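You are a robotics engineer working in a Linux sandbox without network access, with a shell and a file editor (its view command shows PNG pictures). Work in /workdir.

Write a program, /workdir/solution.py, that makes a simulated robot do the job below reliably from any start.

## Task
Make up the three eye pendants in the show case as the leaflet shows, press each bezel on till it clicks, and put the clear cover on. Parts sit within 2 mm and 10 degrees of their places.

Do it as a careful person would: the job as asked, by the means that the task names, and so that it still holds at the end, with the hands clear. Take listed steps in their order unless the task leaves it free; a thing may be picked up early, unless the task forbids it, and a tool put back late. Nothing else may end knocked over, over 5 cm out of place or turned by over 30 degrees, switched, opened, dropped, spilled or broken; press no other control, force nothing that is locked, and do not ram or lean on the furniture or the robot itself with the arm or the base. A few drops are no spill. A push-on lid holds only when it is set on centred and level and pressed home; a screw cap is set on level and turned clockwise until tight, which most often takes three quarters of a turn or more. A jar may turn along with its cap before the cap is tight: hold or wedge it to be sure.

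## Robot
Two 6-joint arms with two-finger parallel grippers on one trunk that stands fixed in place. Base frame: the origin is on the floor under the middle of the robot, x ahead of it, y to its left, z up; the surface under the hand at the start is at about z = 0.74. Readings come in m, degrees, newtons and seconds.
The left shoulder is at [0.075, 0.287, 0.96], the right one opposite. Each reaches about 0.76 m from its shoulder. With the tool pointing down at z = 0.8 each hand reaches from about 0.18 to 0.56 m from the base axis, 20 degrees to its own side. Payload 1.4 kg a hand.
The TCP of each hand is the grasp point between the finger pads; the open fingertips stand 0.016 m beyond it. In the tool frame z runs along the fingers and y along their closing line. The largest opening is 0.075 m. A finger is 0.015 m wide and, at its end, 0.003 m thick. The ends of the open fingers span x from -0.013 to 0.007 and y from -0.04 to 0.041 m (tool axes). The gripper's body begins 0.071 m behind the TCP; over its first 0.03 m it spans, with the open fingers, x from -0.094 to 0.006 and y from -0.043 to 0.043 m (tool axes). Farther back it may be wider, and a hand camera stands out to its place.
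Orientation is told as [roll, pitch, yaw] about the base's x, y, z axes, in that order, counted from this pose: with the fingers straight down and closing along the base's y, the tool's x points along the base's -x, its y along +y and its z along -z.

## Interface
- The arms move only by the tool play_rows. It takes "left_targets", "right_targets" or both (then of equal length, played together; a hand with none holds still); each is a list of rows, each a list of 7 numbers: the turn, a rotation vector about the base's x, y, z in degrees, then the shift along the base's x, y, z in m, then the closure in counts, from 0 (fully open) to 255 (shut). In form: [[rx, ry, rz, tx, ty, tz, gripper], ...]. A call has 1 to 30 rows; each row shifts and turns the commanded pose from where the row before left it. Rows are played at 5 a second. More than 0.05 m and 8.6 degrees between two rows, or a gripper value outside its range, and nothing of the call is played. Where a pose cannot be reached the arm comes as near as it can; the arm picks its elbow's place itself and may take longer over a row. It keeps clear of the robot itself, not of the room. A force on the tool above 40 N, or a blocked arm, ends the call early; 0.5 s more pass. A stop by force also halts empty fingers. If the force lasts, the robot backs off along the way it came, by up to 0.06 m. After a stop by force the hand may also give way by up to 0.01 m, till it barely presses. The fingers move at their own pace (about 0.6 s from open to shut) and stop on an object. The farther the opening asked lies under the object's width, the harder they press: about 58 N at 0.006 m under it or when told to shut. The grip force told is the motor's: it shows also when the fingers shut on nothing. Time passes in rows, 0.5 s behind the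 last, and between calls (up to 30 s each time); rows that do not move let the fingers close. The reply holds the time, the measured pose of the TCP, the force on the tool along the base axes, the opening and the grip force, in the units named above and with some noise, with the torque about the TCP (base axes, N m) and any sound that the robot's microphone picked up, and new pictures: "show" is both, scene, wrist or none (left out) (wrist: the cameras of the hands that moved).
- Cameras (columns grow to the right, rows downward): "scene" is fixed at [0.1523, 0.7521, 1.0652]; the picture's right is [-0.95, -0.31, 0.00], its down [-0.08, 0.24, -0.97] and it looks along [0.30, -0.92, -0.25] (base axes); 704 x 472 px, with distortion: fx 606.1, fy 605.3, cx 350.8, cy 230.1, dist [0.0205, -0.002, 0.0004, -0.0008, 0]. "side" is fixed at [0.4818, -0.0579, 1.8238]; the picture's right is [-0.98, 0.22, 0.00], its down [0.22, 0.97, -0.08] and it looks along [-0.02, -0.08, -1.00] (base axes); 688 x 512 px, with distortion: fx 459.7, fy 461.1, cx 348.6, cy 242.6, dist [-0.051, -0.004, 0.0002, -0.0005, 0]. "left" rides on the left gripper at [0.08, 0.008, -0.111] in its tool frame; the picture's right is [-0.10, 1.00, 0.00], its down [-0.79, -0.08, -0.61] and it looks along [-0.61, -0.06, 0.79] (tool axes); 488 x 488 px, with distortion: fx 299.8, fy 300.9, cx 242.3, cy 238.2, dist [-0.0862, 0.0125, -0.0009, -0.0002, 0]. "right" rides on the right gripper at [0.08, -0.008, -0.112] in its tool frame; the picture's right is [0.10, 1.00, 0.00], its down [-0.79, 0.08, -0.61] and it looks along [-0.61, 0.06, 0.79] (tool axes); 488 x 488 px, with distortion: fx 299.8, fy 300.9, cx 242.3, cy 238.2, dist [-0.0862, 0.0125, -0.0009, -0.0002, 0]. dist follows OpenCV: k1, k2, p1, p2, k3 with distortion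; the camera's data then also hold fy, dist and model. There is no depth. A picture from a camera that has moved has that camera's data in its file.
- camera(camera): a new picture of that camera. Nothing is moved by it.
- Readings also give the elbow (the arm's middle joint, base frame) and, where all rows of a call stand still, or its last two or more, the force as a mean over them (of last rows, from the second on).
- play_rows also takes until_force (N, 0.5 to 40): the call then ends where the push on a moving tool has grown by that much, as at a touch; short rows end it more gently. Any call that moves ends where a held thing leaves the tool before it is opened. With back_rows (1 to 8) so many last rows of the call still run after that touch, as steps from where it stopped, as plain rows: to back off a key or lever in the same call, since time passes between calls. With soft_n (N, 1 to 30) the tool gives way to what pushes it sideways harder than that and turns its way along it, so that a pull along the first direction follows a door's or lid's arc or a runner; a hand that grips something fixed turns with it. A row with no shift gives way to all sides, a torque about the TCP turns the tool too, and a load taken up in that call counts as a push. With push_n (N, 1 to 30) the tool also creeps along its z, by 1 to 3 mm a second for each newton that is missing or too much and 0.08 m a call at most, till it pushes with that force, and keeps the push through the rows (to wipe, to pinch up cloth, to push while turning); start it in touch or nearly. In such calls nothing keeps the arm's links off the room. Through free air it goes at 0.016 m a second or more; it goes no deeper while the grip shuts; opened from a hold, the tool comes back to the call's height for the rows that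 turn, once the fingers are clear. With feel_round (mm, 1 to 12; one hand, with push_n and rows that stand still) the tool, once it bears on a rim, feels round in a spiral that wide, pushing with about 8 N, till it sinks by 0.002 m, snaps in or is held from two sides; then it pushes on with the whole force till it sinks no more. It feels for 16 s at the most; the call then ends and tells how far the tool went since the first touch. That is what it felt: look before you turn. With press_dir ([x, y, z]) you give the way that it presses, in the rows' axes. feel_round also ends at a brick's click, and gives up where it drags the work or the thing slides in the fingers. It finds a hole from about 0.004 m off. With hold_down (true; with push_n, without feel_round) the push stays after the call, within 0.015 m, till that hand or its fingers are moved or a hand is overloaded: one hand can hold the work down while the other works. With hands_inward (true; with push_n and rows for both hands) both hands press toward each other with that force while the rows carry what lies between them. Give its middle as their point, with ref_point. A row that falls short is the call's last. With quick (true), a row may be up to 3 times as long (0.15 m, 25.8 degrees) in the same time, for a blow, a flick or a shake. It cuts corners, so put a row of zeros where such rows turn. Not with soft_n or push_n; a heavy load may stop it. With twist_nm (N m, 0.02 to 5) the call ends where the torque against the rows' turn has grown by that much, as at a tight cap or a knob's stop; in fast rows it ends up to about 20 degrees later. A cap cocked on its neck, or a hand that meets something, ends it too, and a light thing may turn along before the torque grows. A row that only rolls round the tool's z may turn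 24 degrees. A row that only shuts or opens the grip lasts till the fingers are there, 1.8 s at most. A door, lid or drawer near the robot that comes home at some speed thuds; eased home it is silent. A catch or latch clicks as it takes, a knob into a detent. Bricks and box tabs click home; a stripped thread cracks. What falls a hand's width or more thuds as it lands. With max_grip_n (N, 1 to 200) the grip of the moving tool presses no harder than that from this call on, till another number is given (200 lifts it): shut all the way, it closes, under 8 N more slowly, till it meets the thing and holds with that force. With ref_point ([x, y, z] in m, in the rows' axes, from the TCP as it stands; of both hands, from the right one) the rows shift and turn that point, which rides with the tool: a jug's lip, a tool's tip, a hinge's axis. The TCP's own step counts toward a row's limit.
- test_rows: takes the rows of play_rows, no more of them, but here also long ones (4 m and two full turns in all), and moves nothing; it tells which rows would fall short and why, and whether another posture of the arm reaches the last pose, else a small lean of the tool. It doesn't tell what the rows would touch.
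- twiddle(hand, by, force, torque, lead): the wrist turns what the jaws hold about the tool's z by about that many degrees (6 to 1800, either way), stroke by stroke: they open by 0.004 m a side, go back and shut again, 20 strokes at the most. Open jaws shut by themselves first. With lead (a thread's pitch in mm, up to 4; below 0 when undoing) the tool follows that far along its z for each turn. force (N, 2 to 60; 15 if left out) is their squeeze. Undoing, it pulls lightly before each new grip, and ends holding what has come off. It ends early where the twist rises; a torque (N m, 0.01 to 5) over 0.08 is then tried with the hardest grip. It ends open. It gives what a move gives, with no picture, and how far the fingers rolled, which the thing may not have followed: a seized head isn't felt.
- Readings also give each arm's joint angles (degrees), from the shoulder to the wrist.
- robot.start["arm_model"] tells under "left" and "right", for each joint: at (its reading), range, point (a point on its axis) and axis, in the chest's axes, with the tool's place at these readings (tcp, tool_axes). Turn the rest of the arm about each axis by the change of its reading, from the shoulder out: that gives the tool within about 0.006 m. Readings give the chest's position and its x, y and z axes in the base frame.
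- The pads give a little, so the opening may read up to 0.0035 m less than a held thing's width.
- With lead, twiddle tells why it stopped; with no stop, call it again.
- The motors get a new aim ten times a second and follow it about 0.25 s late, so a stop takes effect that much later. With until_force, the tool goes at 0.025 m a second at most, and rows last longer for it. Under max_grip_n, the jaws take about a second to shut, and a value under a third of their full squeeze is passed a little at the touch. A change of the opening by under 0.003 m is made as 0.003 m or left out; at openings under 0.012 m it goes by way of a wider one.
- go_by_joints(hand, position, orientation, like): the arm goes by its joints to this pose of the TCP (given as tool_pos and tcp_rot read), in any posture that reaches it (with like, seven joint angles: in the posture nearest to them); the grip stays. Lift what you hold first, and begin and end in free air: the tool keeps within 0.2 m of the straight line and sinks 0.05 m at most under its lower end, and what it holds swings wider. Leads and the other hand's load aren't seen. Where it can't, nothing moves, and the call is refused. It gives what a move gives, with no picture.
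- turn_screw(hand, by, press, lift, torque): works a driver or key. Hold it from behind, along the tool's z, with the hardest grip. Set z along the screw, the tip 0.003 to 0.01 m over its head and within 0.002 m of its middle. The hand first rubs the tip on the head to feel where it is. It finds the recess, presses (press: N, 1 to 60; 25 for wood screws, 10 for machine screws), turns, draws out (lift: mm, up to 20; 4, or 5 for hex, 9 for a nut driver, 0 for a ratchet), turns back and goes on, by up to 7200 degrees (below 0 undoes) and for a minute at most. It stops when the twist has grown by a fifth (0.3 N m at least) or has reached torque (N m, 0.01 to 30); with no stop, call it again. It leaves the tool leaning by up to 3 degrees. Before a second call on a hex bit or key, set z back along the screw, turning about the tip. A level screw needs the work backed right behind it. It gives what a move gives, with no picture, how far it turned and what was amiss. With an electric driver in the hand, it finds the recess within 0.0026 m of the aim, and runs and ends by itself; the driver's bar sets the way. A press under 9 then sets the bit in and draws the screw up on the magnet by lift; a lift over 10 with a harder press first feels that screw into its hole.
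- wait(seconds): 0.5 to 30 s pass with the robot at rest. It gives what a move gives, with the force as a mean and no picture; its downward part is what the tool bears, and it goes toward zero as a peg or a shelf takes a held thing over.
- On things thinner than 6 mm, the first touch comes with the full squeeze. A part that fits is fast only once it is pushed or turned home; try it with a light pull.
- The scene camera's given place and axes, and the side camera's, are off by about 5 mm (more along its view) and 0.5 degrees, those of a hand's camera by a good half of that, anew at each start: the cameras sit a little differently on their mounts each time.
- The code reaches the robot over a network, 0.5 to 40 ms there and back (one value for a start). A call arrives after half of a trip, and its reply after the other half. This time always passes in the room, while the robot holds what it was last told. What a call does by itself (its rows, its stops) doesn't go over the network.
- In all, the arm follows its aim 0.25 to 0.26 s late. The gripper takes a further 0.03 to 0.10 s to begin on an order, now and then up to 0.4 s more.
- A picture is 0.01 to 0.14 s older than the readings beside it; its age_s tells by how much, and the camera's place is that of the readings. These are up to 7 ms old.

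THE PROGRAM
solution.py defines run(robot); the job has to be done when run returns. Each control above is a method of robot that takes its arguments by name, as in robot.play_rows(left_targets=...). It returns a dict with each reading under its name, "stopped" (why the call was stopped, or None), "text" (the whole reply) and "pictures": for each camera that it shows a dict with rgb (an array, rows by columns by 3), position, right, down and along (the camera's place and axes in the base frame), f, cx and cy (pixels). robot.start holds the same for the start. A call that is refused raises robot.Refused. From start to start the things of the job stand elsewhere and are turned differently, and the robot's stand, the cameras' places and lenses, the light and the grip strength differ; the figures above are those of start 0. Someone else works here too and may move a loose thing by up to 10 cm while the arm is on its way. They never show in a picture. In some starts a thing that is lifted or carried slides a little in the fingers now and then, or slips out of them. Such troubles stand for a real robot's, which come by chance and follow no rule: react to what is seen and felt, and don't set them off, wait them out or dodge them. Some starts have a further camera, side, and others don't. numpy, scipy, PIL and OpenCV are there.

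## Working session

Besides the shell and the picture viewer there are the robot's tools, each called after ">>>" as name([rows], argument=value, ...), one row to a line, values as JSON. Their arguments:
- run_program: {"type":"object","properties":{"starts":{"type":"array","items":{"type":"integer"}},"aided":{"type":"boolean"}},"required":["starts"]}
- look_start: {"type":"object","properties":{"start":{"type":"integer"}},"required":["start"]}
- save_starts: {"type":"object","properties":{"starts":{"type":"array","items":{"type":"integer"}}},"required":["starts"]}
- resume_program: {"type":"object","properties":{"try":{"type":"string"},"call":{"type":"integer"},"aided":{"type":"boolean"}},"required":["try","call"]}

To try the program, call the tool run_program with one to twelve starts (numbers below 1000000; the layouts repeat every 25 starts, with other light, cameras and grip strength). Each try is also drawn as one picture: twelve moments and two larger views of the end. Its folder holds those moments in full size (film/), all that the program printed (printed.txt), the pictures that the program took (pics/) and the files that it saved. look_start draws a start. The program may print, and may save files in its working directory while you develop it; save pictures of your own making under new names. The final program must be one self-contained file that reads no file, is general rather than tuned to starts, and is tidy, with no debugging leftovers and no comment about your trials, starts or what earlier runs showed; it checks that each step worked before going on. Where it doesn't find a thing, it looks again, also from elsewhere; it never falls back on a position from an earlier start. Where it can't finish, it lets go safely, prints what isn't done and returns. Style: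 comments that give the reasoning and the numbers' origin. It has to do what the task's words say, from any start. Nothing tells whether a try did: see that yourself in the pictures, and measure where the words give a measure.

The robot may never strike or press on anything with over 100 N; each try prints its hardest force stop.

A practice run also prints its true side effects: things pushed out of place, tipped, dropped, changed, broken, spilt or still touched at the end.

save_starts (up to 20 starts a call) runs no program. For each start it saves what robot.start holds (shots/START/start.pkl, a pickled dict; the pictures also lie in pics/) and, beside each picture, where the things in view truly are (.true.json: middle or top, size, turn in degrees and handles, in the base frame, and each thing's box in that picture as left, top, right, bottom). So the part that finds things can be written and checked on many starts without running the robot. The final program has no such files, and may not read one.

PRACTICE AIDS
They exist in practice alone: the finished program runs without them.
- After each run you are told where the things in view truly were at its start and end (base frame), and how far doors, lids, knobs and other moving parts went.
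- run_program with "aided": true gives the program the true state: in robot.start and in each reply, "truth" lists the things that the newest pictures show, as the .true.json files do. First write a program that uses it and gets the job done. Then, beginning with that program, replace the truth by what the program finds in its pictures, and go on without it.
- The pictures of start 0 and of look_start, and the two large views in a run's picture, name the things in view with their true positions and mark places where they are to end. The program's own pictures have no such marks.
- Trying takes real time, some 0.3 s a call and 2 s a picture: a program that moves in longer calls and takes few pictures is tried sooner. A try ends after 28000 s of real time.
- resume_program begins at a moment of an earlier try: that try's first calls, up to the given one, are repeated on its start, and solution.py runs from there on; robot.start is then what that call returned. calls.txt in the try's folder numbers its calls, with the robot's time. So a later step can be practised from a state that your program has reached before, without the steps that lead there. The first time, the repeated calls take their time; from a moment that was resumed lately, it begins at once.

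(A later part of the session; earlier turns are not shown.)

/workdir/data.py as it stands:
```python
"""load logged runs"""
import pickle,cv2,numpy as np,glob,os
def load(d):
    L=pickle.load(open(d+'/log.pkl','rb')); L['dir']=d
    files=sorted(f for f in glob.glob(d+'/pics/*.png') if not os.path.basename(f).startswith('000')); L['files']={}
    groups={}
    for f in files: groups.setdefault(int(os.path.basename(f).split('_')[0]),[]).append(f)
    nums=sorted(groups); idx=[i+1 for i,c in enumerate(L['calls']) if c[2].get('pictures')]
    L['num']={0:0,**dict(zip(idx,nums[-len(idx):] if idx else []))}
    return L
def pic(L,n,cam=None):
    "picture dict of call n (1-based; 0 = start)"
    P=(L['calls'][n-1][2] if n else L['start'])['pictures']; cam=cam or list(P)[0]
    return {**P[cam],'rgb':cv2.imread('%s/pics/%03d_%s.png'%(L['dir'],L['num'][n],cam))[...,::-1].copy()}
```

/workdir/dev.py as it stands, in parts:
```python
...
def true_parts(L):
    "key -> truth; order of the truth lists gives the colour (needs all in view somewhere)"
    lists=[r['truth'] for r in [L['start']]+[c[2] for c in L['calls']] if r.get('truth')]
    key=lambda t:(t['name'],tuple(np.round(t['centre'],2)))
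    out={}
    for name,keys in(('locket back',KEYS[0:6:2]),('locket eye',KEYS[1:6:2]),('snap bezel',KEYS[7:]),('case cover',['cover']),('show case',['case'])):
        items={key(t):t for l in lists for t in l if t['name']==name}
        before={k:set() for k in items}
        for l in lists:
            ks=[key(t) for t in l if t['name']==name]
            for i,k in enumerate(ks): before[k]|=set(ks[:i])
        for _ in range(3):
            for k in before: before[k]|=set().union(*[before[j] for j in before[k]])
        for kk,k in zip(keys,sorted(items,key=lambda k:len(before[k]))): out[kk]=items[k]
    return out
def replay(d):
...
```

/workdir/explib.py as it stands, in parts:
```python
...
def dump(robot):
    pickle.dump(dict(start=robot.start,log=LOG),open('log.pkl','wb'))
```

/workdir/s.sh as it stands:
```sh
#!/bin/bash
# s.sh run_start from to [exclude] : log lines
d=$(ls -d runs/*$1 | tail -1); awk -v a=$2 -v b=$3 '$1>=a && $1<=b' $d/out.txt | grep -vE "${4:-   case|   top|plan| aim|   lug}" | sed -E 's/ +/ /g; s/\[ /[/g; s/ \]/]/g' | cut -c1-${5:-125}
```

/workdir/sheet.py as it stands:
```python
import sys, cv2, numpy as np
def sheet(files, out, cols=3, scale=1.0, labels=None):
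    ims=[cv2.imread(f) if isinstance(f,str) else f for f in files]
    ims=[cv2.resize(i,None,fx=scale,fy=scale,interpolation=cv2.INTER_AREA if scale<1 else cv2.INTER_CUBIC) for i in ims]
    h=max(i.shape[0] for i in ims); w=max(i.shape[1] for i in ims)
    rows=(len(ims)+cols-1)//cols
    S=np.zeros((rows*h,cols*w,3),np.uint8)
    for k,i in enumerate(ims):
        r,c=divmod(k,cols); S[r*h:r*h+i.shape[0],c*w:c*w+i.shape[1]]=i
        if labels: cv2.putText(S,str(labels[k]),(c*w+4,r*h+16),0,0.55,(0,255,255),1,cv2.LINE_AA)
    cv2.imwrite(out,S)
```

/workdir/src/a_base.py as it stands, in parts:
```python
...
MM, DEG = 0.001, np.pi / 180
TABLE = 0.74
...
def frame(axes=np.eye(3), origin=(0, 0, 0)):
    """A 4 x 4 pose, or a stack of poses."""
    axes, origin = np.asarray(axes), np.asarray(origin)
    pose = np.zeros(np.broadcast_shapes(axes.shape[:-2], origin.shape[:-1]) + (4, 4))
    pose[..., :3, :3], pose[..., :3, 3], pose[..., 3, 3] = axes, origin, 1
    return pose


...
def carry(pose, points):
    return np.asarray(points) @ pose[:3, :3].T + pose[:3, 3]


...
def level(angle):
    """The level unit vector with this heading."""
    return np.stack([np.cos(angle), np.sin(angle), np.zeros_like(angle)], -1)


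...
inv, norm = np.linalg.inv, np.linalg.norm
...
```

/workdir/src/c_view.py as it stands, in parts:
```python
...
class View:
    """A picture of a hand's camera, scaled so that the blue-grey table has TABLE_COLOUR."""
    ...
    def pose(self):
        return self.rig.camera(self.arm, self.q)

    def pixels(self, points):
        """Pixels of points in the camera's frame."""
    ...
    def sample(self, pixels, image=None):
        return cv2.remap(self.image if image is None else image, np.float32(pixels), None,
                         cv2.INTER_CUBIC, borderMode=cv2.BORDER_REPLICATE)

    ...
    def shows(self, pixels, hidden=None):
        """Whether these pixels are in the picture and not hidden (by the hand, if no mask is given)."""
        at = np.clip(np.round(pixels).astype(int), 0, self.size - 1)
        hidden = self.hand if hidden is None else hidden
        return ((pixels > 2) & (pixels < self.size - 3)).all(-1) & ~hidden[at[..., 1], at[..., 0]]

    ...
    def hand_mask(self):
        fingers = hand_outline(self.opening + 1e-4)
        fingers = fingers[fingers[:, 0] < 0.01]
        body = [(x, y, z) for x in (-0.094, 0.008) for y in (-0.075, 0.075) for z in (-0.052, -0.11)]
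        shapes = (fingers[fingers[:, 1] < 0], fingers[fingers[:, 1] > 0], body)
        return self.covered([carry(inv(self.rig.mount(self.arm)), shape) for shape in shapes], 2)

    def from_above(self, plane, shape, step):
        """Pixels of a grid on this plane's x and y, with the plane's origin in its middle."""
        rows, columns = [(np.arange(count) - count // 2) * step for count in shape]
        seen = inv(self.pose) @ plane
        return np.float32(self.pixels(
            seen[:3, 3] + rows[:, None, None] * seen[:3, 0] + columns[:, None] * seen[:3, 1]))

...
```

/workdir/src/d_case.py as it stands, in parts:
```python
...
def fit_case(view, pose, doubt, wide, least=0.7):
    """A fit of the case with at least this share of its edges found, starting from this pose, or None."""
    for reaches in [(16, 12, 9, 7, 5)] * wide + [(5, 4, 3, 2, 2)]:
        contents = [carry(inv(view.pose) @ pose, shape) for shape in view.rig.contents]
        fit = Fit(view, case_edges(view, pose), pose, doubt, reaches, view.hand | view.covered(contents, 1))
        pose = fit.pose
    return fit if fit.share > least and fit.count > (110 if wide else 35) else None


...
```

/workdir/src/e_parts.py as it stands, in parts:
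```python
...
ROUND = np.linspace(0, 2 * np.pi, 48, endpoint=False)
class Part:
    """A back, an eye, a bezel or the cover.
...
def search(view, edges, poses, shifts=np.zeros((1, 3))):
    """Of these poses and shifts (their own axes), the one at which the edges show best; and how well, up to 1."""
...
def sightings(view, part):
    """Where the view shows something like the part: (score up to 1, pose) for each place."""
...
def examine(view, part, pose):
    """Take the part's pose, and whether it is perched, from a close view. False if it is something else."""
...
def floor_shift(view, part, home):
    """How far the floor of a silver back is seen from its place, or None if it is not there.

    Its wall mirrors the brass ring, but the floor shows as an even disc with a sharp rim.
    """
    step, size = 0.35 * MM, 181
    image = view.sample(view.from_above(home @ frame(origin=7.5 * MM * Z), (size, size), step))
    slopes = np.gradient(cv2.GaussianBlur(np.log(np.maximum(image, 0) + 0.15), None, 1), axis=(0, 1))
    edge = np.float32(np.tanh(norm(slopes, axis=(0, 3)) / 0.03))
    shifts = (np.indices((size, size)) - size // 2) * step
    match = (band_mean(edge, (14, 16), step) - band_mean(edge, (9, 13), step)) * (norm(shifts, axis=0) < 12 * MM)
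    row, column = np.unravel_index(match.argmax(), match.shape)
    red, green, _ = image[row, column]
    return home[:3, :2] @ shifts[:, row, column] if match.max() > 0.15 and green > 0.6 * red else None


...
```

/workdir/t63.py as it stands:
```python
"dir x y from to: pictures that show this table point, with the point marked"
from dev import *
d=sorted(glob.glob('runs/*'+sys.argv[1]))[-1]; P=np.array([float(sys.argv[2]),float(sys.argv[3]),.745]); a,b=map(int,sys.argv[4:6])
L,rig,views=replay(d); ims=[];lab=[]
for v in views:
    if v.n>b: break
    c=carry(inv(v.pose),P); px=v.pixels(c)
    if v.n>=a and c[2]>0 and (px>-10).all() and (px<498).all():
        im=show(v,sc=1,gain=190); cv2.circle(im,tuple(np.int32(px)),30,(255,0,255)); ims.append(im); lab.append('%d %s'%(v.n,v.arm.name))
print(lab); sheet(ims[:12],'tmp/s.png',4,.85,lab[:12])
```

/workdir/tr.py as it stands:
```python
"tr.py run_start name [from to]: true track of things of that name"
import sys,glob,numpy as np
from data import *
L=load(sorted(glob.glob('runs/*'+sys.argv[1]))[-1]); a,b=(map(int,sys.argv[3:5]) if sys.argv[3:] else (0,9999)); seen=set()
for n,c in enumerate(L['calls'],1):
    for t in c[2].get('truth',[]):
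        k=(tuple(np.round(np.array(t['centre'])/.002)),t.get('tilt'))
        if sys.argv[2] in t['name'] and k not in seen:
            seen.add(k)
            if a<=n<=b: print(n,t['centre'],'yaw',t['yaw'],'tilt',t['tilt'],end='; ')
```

View /workdir/tmp/s.png

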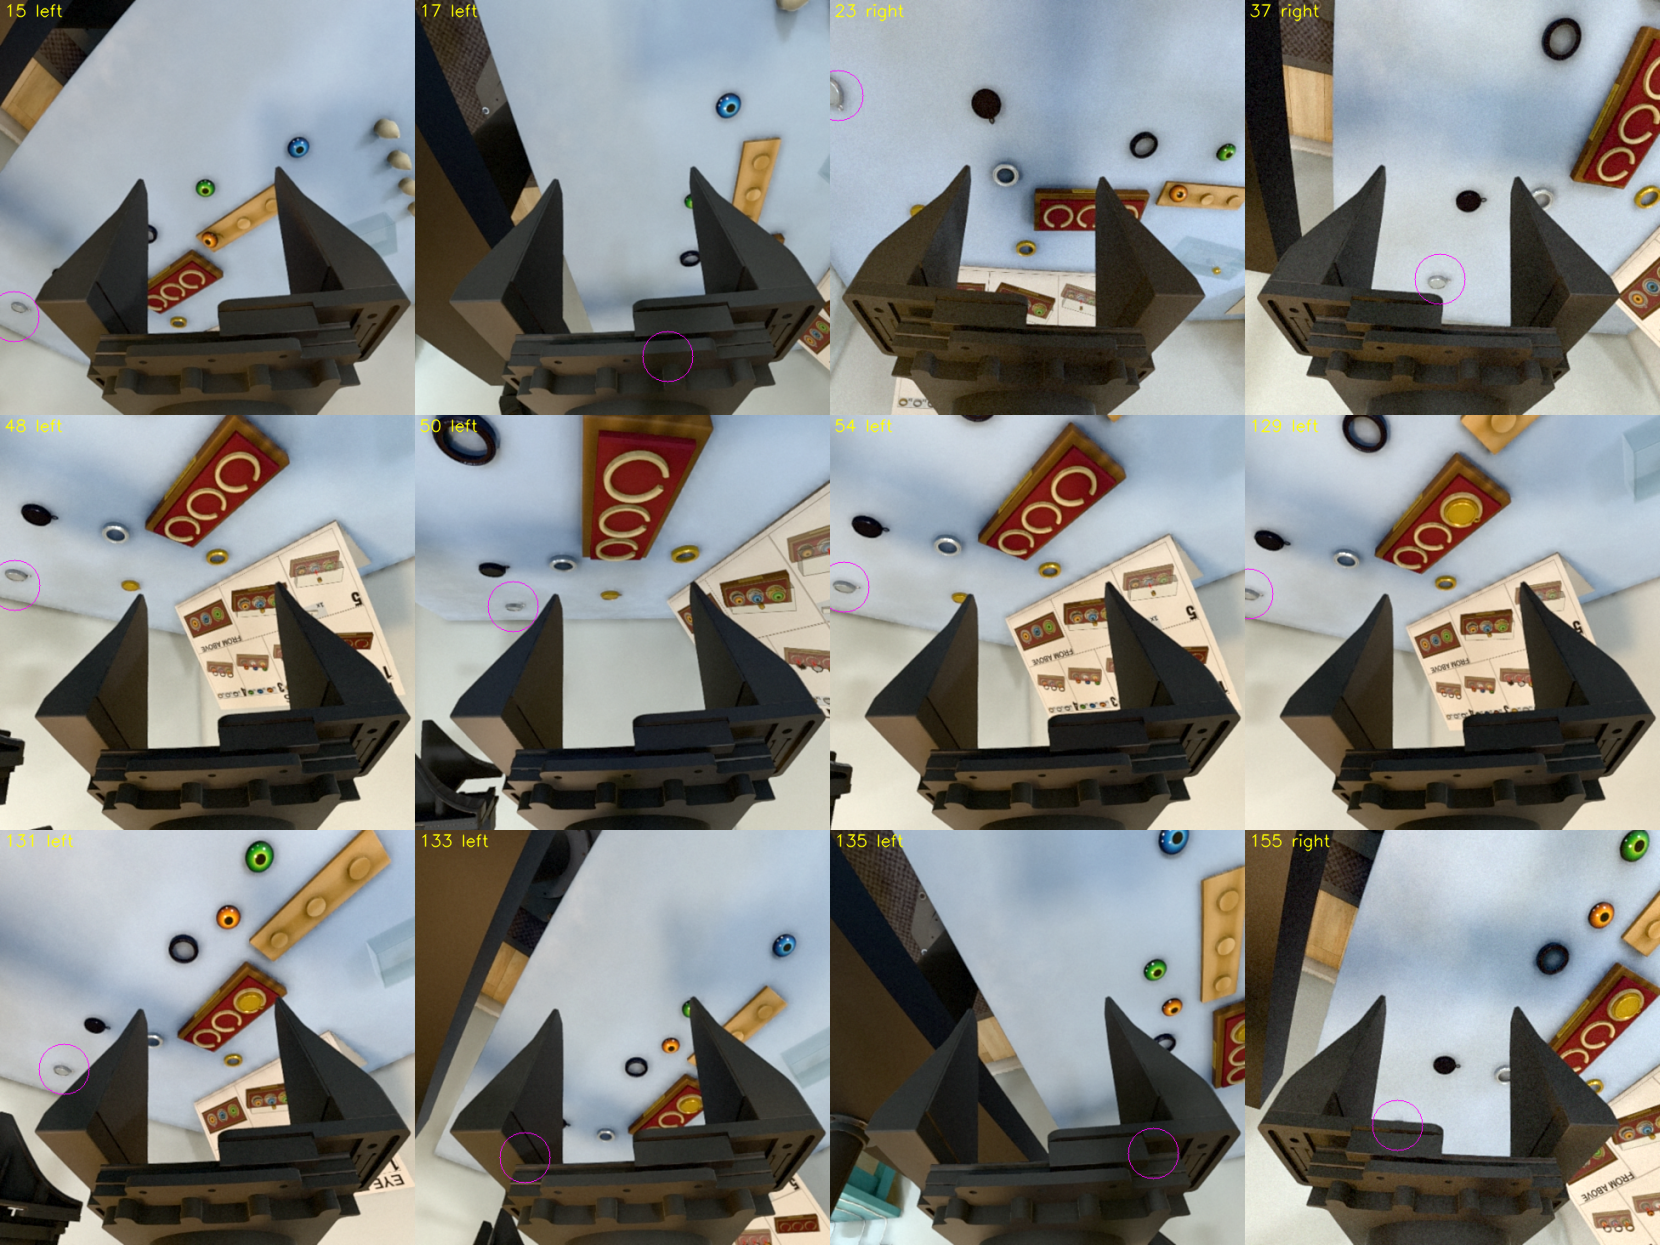

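```bash
cd /workdir
cat > t64.py <<'E'
"detection samples -> tmp/det/*.pkl: views (raw) with the loose, flat parts that show in full"
from dev import *
import copy
os.makedirs('tmp/det',exist_ok=True)
NAME={'back':'locket back','eye':'locket eye','bezel':'snap bezel','cover':'case cover'}
for d in sys.argv[1:]:
    L,rig,views=replay(d); S={n:k['rig'] for n,a,k in L['notes'] if 'rig' in k}; C={n:k['contents'] for n,a,k in L['notes'] if 'contents' in k}
    nend=[n for n,a,k in L['notes'] if a[:1]==(' wall',)][0]; final=S[max(n for n in S if n<=nend)]
    # identity: places of the survey's finds and of good close looks
    ident=[(a[1],np.array(a[3])/1e3) for n,a,k in L['notes'] if a[:1]==(' found',) and n<=nend and a[2]>.6]
    ident+=[(a[1],np.array(a[6])) for n,a,k in L['notes'] if a[:1]==('  move',) and a[6] is not None]
    ident+={'102':[('silver back',np.array([.258,-.056,0]))],'123':[('silver back',np.array([.395,-.55,0]))]}.get(d[-3:],[])
    out=[]; seen={}
    for v in views:
        if v.n<=nend: rig.state=final.copy(); v.hand=v.hand_mask()
        if v.opening<.07: continue
        items=[]
        for t in v.truth:
            c=np.array(t['centre'])
            if t['name'] not in NAME.values() or t['name']=='case cover' or c[2]>.7465 or t['tilt']>2: continue
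            names={nm for nm,p in ident if NAME[nm.split()[-1]]==t['name'] and norm((p-c)[:2])<.025}
            if len(names)!=1: continue
            if any(u is not t and u['name']=='locket eye' and norm((np.array(u['centre'])-c)[:2])<.033 for u in v.truth): continue
            if t['name']=='locket back': c=c-4.5*MM*level(t['yaw']*DEG+np.pi/2)
            nm=names.pop(); dist=norm(c-v.pose[:3,3]); px=v.pixels(carry(inv(v.pose),c+level(ROUND)*.027))
            if dist<.42 and v.shows(px).all() and (v.pose[2,3]-TABLE)/dist>.55:
                key=(nm,tuple((c/.02).round()),dist<.27); seen[key]=seen.get(key,0)+1
                if seen[key]<=3: items.append((nm,c,dist,t['yaw']))
        if not items: continue
        r=copy.copy(rig); r.state=rig.state.copy(); r.contents=C.get(v.n,[]); a=copy.copy(v.arm); a.robot=a.true_pose=None; r.mounts={a:rig.mounts[v.arm]}; a.q=v.q; a.opening=v.opening
        out.append(dict(d=d[5:8]+'_'+d[14:],n=v.n,rig=r,arm=a,pic=pic(L,v.n),items=items))
    pickle.dump(out,open('tmp/det/%s.pkl'%d[5:],'wb')); print(d[-3:],len(out),sum(len(o['items']) for o in out),end='; ',flush=True)
E
(python t64.py runs/024_* runs/023_* & python t64.py runs/025_* runs/021_*; wait); du -sh tmp/det
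```

```text
100 24 30; 109 27 44; 101 29 46; 110 27 37; 112 27 39; 102 30 45; 115 23 40; 103 24 41; 116 21 31; 104 26 40; 117 7 8; 105 27 35; 118 30 47; 106 15 25; 119 26 34; 107 26 36; 108 29 38; 120 31 39; 121 29 43; 111 25 38; 122 24 35; 113 24 40; 123 25 32; 114 25 34; rt0 22 29; t10 26 36; t14 18 30; t12 27 39; t16 25 34; t18 25 41; rt9 25 36; t19 26 36; 545M	tmp/det
```

```bash
cd /workdir && cat > t65.py <<'E'
"detection benchmark: t65.py pattern [show]"
from dev import *
import re, collections, multiprocessing
def one(f):
    rows=[]
    for s in pickle.load(open(f,'rb')):
        items=[i for i in s['items'] if re.search(sys.argv[1],i[0])]
        if not items: continue
        v=View(s['rig'],s['arm'],s['pic'])
        for nm,c,dist,yaw in items:
            col,kind=nm.split(); p=Part(kind,col); near=lambda q:norm((q[:3,3]-c)[:2])<.025
            S=list(sightings(v,p)); true=max([x for x in S if near(x[1])],key=lambda x:x[0],default=(0,None)); false=max([x[0] for x in S if not near(x[1])],default=0)
            ex=cross=crossex=np.nan
            if dist<.27 and true[1] is not None: ex=examine(v,p,true[1])+2*bool(p.perched)
            if kind!='eye':
                o=Part('back' if kind=='bezel' else 'bezel',col); x=max([x for x in sightings(v,o) if near(x[1])],key=lambda x:x[0],default=(0,None)); cross=x[0]
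                if dist<.27 and kind=='bezel': crossex=x[1] is not None and examine(v,o,x[1])
            rows.append((nm,s['d'],s['n'],dist,true[0],false,ex,cross,crossex,c))
    return rows
R=sum(multiprocessing.Pool(2).map(one,sorted(glob.glob('tmp/det/*.pkl'))),[]); pickle.dump(R,open('tmp/det.pkl','wb'))
for nm in sorted({r[0] for r in R}):
  for close in(1,0):
    a=np.array([r[3:9] for r in R if r[0]==nm and (r[3]<.27)==close],float)
    print(nm,'near' if close else 'far',len(a),'true',np.percentile(a[:,1],[0,5,20,50]),'<.3:',(a[:,1]<.3).sum(),'false',np.percentile(a[:,2],[90,100]),'cross',np.percentile(a[:,4],[90,100]),*(['exam fails',(a[:,3]%2==0).sum(),'perched',(a[:,3]>1).sum(),'as back',np.nansum(a[:,5])] if close else []))
if sys.argv[2:]:
    ims=[];lab=[]
    for r in sorted(R,key=lambda r:r[4]-(r[6]%2==0))[:24]:
        s=[s for s in pickle.load(open(glob.glob('tmp/det/%s_start%s.pkl'%tuple(r[1].split('_')))[0],'rb')) if s['n']==r[2]][0]; v=View(s['rig'],s['arm'],s['pic'])
        px=v.from_above(frame(origin=r[9]),(200,200),.0006); im=np.uint8(255*np.clip(v.sample(px)[...,::-1]*.7,0,1)**.8); ims.append(im); lab.append('%s:%d %.2f %s'%(r[1][4:],r[2],r[4],r[6]))
    sheet(ims,'tmp/s.png',8,1,lab)
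E
time python t65.py . show
```

```text
black back near 53 true [0.   0.   0.49 0.95] <.3: 6 false [0.   0.36] cross [0.32 0.37] exam fails 0 perched 0 as back 0.0
black back far 71 true [0.   0.22 0.46 0.86] <.3: 9 false [0.3  0.67] cross [0.29 0.39]
black bezel near 45 true [0.76 0.81 0.83 0.89] <.3: 0 false [0.2 0.4] cross [0.44 0.65] exam fails 0 perched 0 as back 37.0
black bezel far 71 true [0.65 0.74 0.82 0.87] <.3: 0 false [0.2  0.33] cross [0.48 0.67]
blue eye near 70 true [0.65 0.84 0.97 1.  ] <.3: 0 false [0.01 0.45] cross [nan nan] exam fails 0 perched 0 as back 0.0
blue eye far 59 true [0.8  0.84 0.87 0.9 ] <.3: 0 false [0.21 0.26] cross [nan nan]
gold back near 46 true [0.62 0.92 0.96 0.98] <.3: 0 false [0.26 0.31] cross [0.14 0.16] exam fails 0 perched 0 as back 0.0
gold back far 58 true [0.   0.47 0.68 0.88] <.3: 1 false [0.29 0.56] cross [0.14 0.29]
gold bezel near 43 true [0.3  0.83 0.86 0.9 ] <.3: 1 false [0.11 0.14] cross [0.35 0.46] exam fails 1 perched 0 as back 6.0
gold bezel far 79 true [0.5  0.67 0.78 0.84] <.3: 0 false [0.14 0.32] cross [0.32 0.43]
green eye near 72 true [0.   0.88 0.96 1.  ] <.3: 1 false [0.   0.36] cross [nan nan] exam fails 0 perched 0 as back 0.0
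green eye far 70 true [0.68 0.82 0.87 0.9 ] <.3: 0 false [0.  0.4] cross [nan nan]
orange eye near 76 true [0.   0.75 0.94 0.99] <.3: 1 false [0.37 0.97] cross [nan nan] exam fails 0 perched 0 as back 0.0
orange eye far 80 true [0.6  0.67 0.83 0.89] <.3: 0 false [0.4  0.54] cross [nan nan]
silver back near 60 true [0.39 0.56 0.69 0.8 ] <.3: 0 false [0.36 0.5 ] cross [0.33 0.42] exam fails 1 perched 0 as back 0.0
silver back far 70 true [0.52 0.57 0.68 0.77] <.3: 0 false [0.42 0.88] cross [0.27 0.3 ]
silver bezel near 53 true [0.5  0.57 0.74 0.82] <.3: 0 false [0.24 0.5 ] cross [0.45 0.48] exam fails 0 perched 0 as back 0.0
silver bezel far 82 true [0.   0.66 0.74 0.82] <.3: 1 false [0.3  0.47] cross [0.46 0.88]
real	1m27.001s
user	2m41.749s
sys	0m3.326s
```

View /workdir/tmp/s.png

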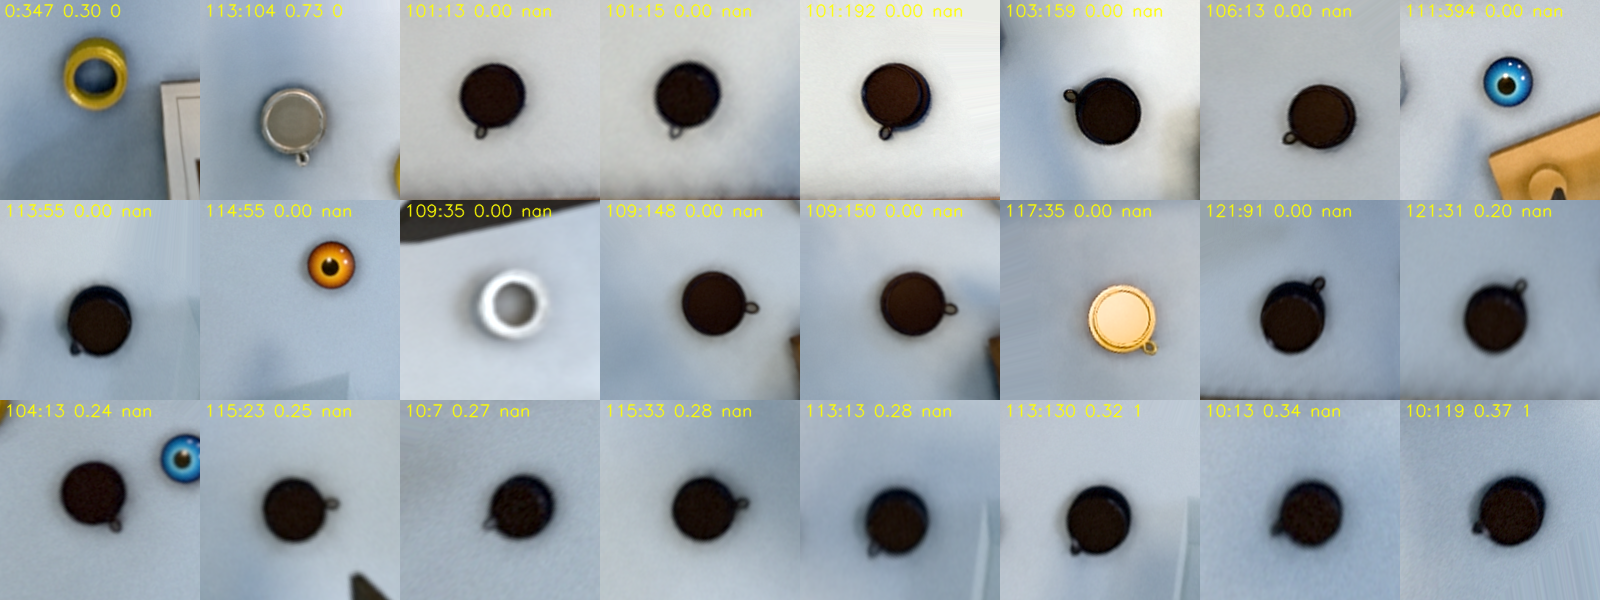

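```bash
cd /workdir && ls && wc -l src/*.py
```

```text
an1.py
an2.py
an3.py
an4.py
an5.py
an7.py
build.py
casebundle.py
casefit.py
casetool.py
data.py
dev.py
dev_log.py
e1.py
e10.py
e11.py
e12.py
e2.py
e3.py
e4.py
e5.py
e6.py
e7.py
e8.py
e9.py
ed.py
explib.py
kin.py
lay.py
lay2.py
mock.py
o.sh
pics
pm.py
pv.py
reach.py
runs
s.sh
sheet.py
shots
solution.py
src
start0
t1.py
t10.py
t11.py
t12.py
t13.py
t14.py
t15.py
t16.py
t17.py
t18.py
t19.py
t2.py
t20.py
t21.py
t22.py
t23.py
t24.py
t25.py
t26.py
t27.py
t28.py
t29.py
t3.py
t30.py
t31.py
t32.py
t33.py
t34.py
t35.py
t36.py
t37.py
t38.py
t39.py
t4.py
t40.py
t41.py
t42.py
t43.py
t44.py
t45.py
t46.py
t47.py
t48.py
t49.py
t5.py
t50.py
t51.py
t52.py
t53.py
t54.py
t55.py
t56.py
t57.py
t58.py
t59.py
t6.py
t60.py
t61.py
t62.py
t63.py
t64.py
t65.py
t7.py
t8.py
t9.py
tmp
tr.py
vis.py
why.py
   131 src/a_base.py
   187 src/b_arm.py
   309 src/c_view.py
    94 src/d_case.py
   388 src/e_parts.py
   251 src/f_plan.py
   616 src/g_job.py
  1976 total
```

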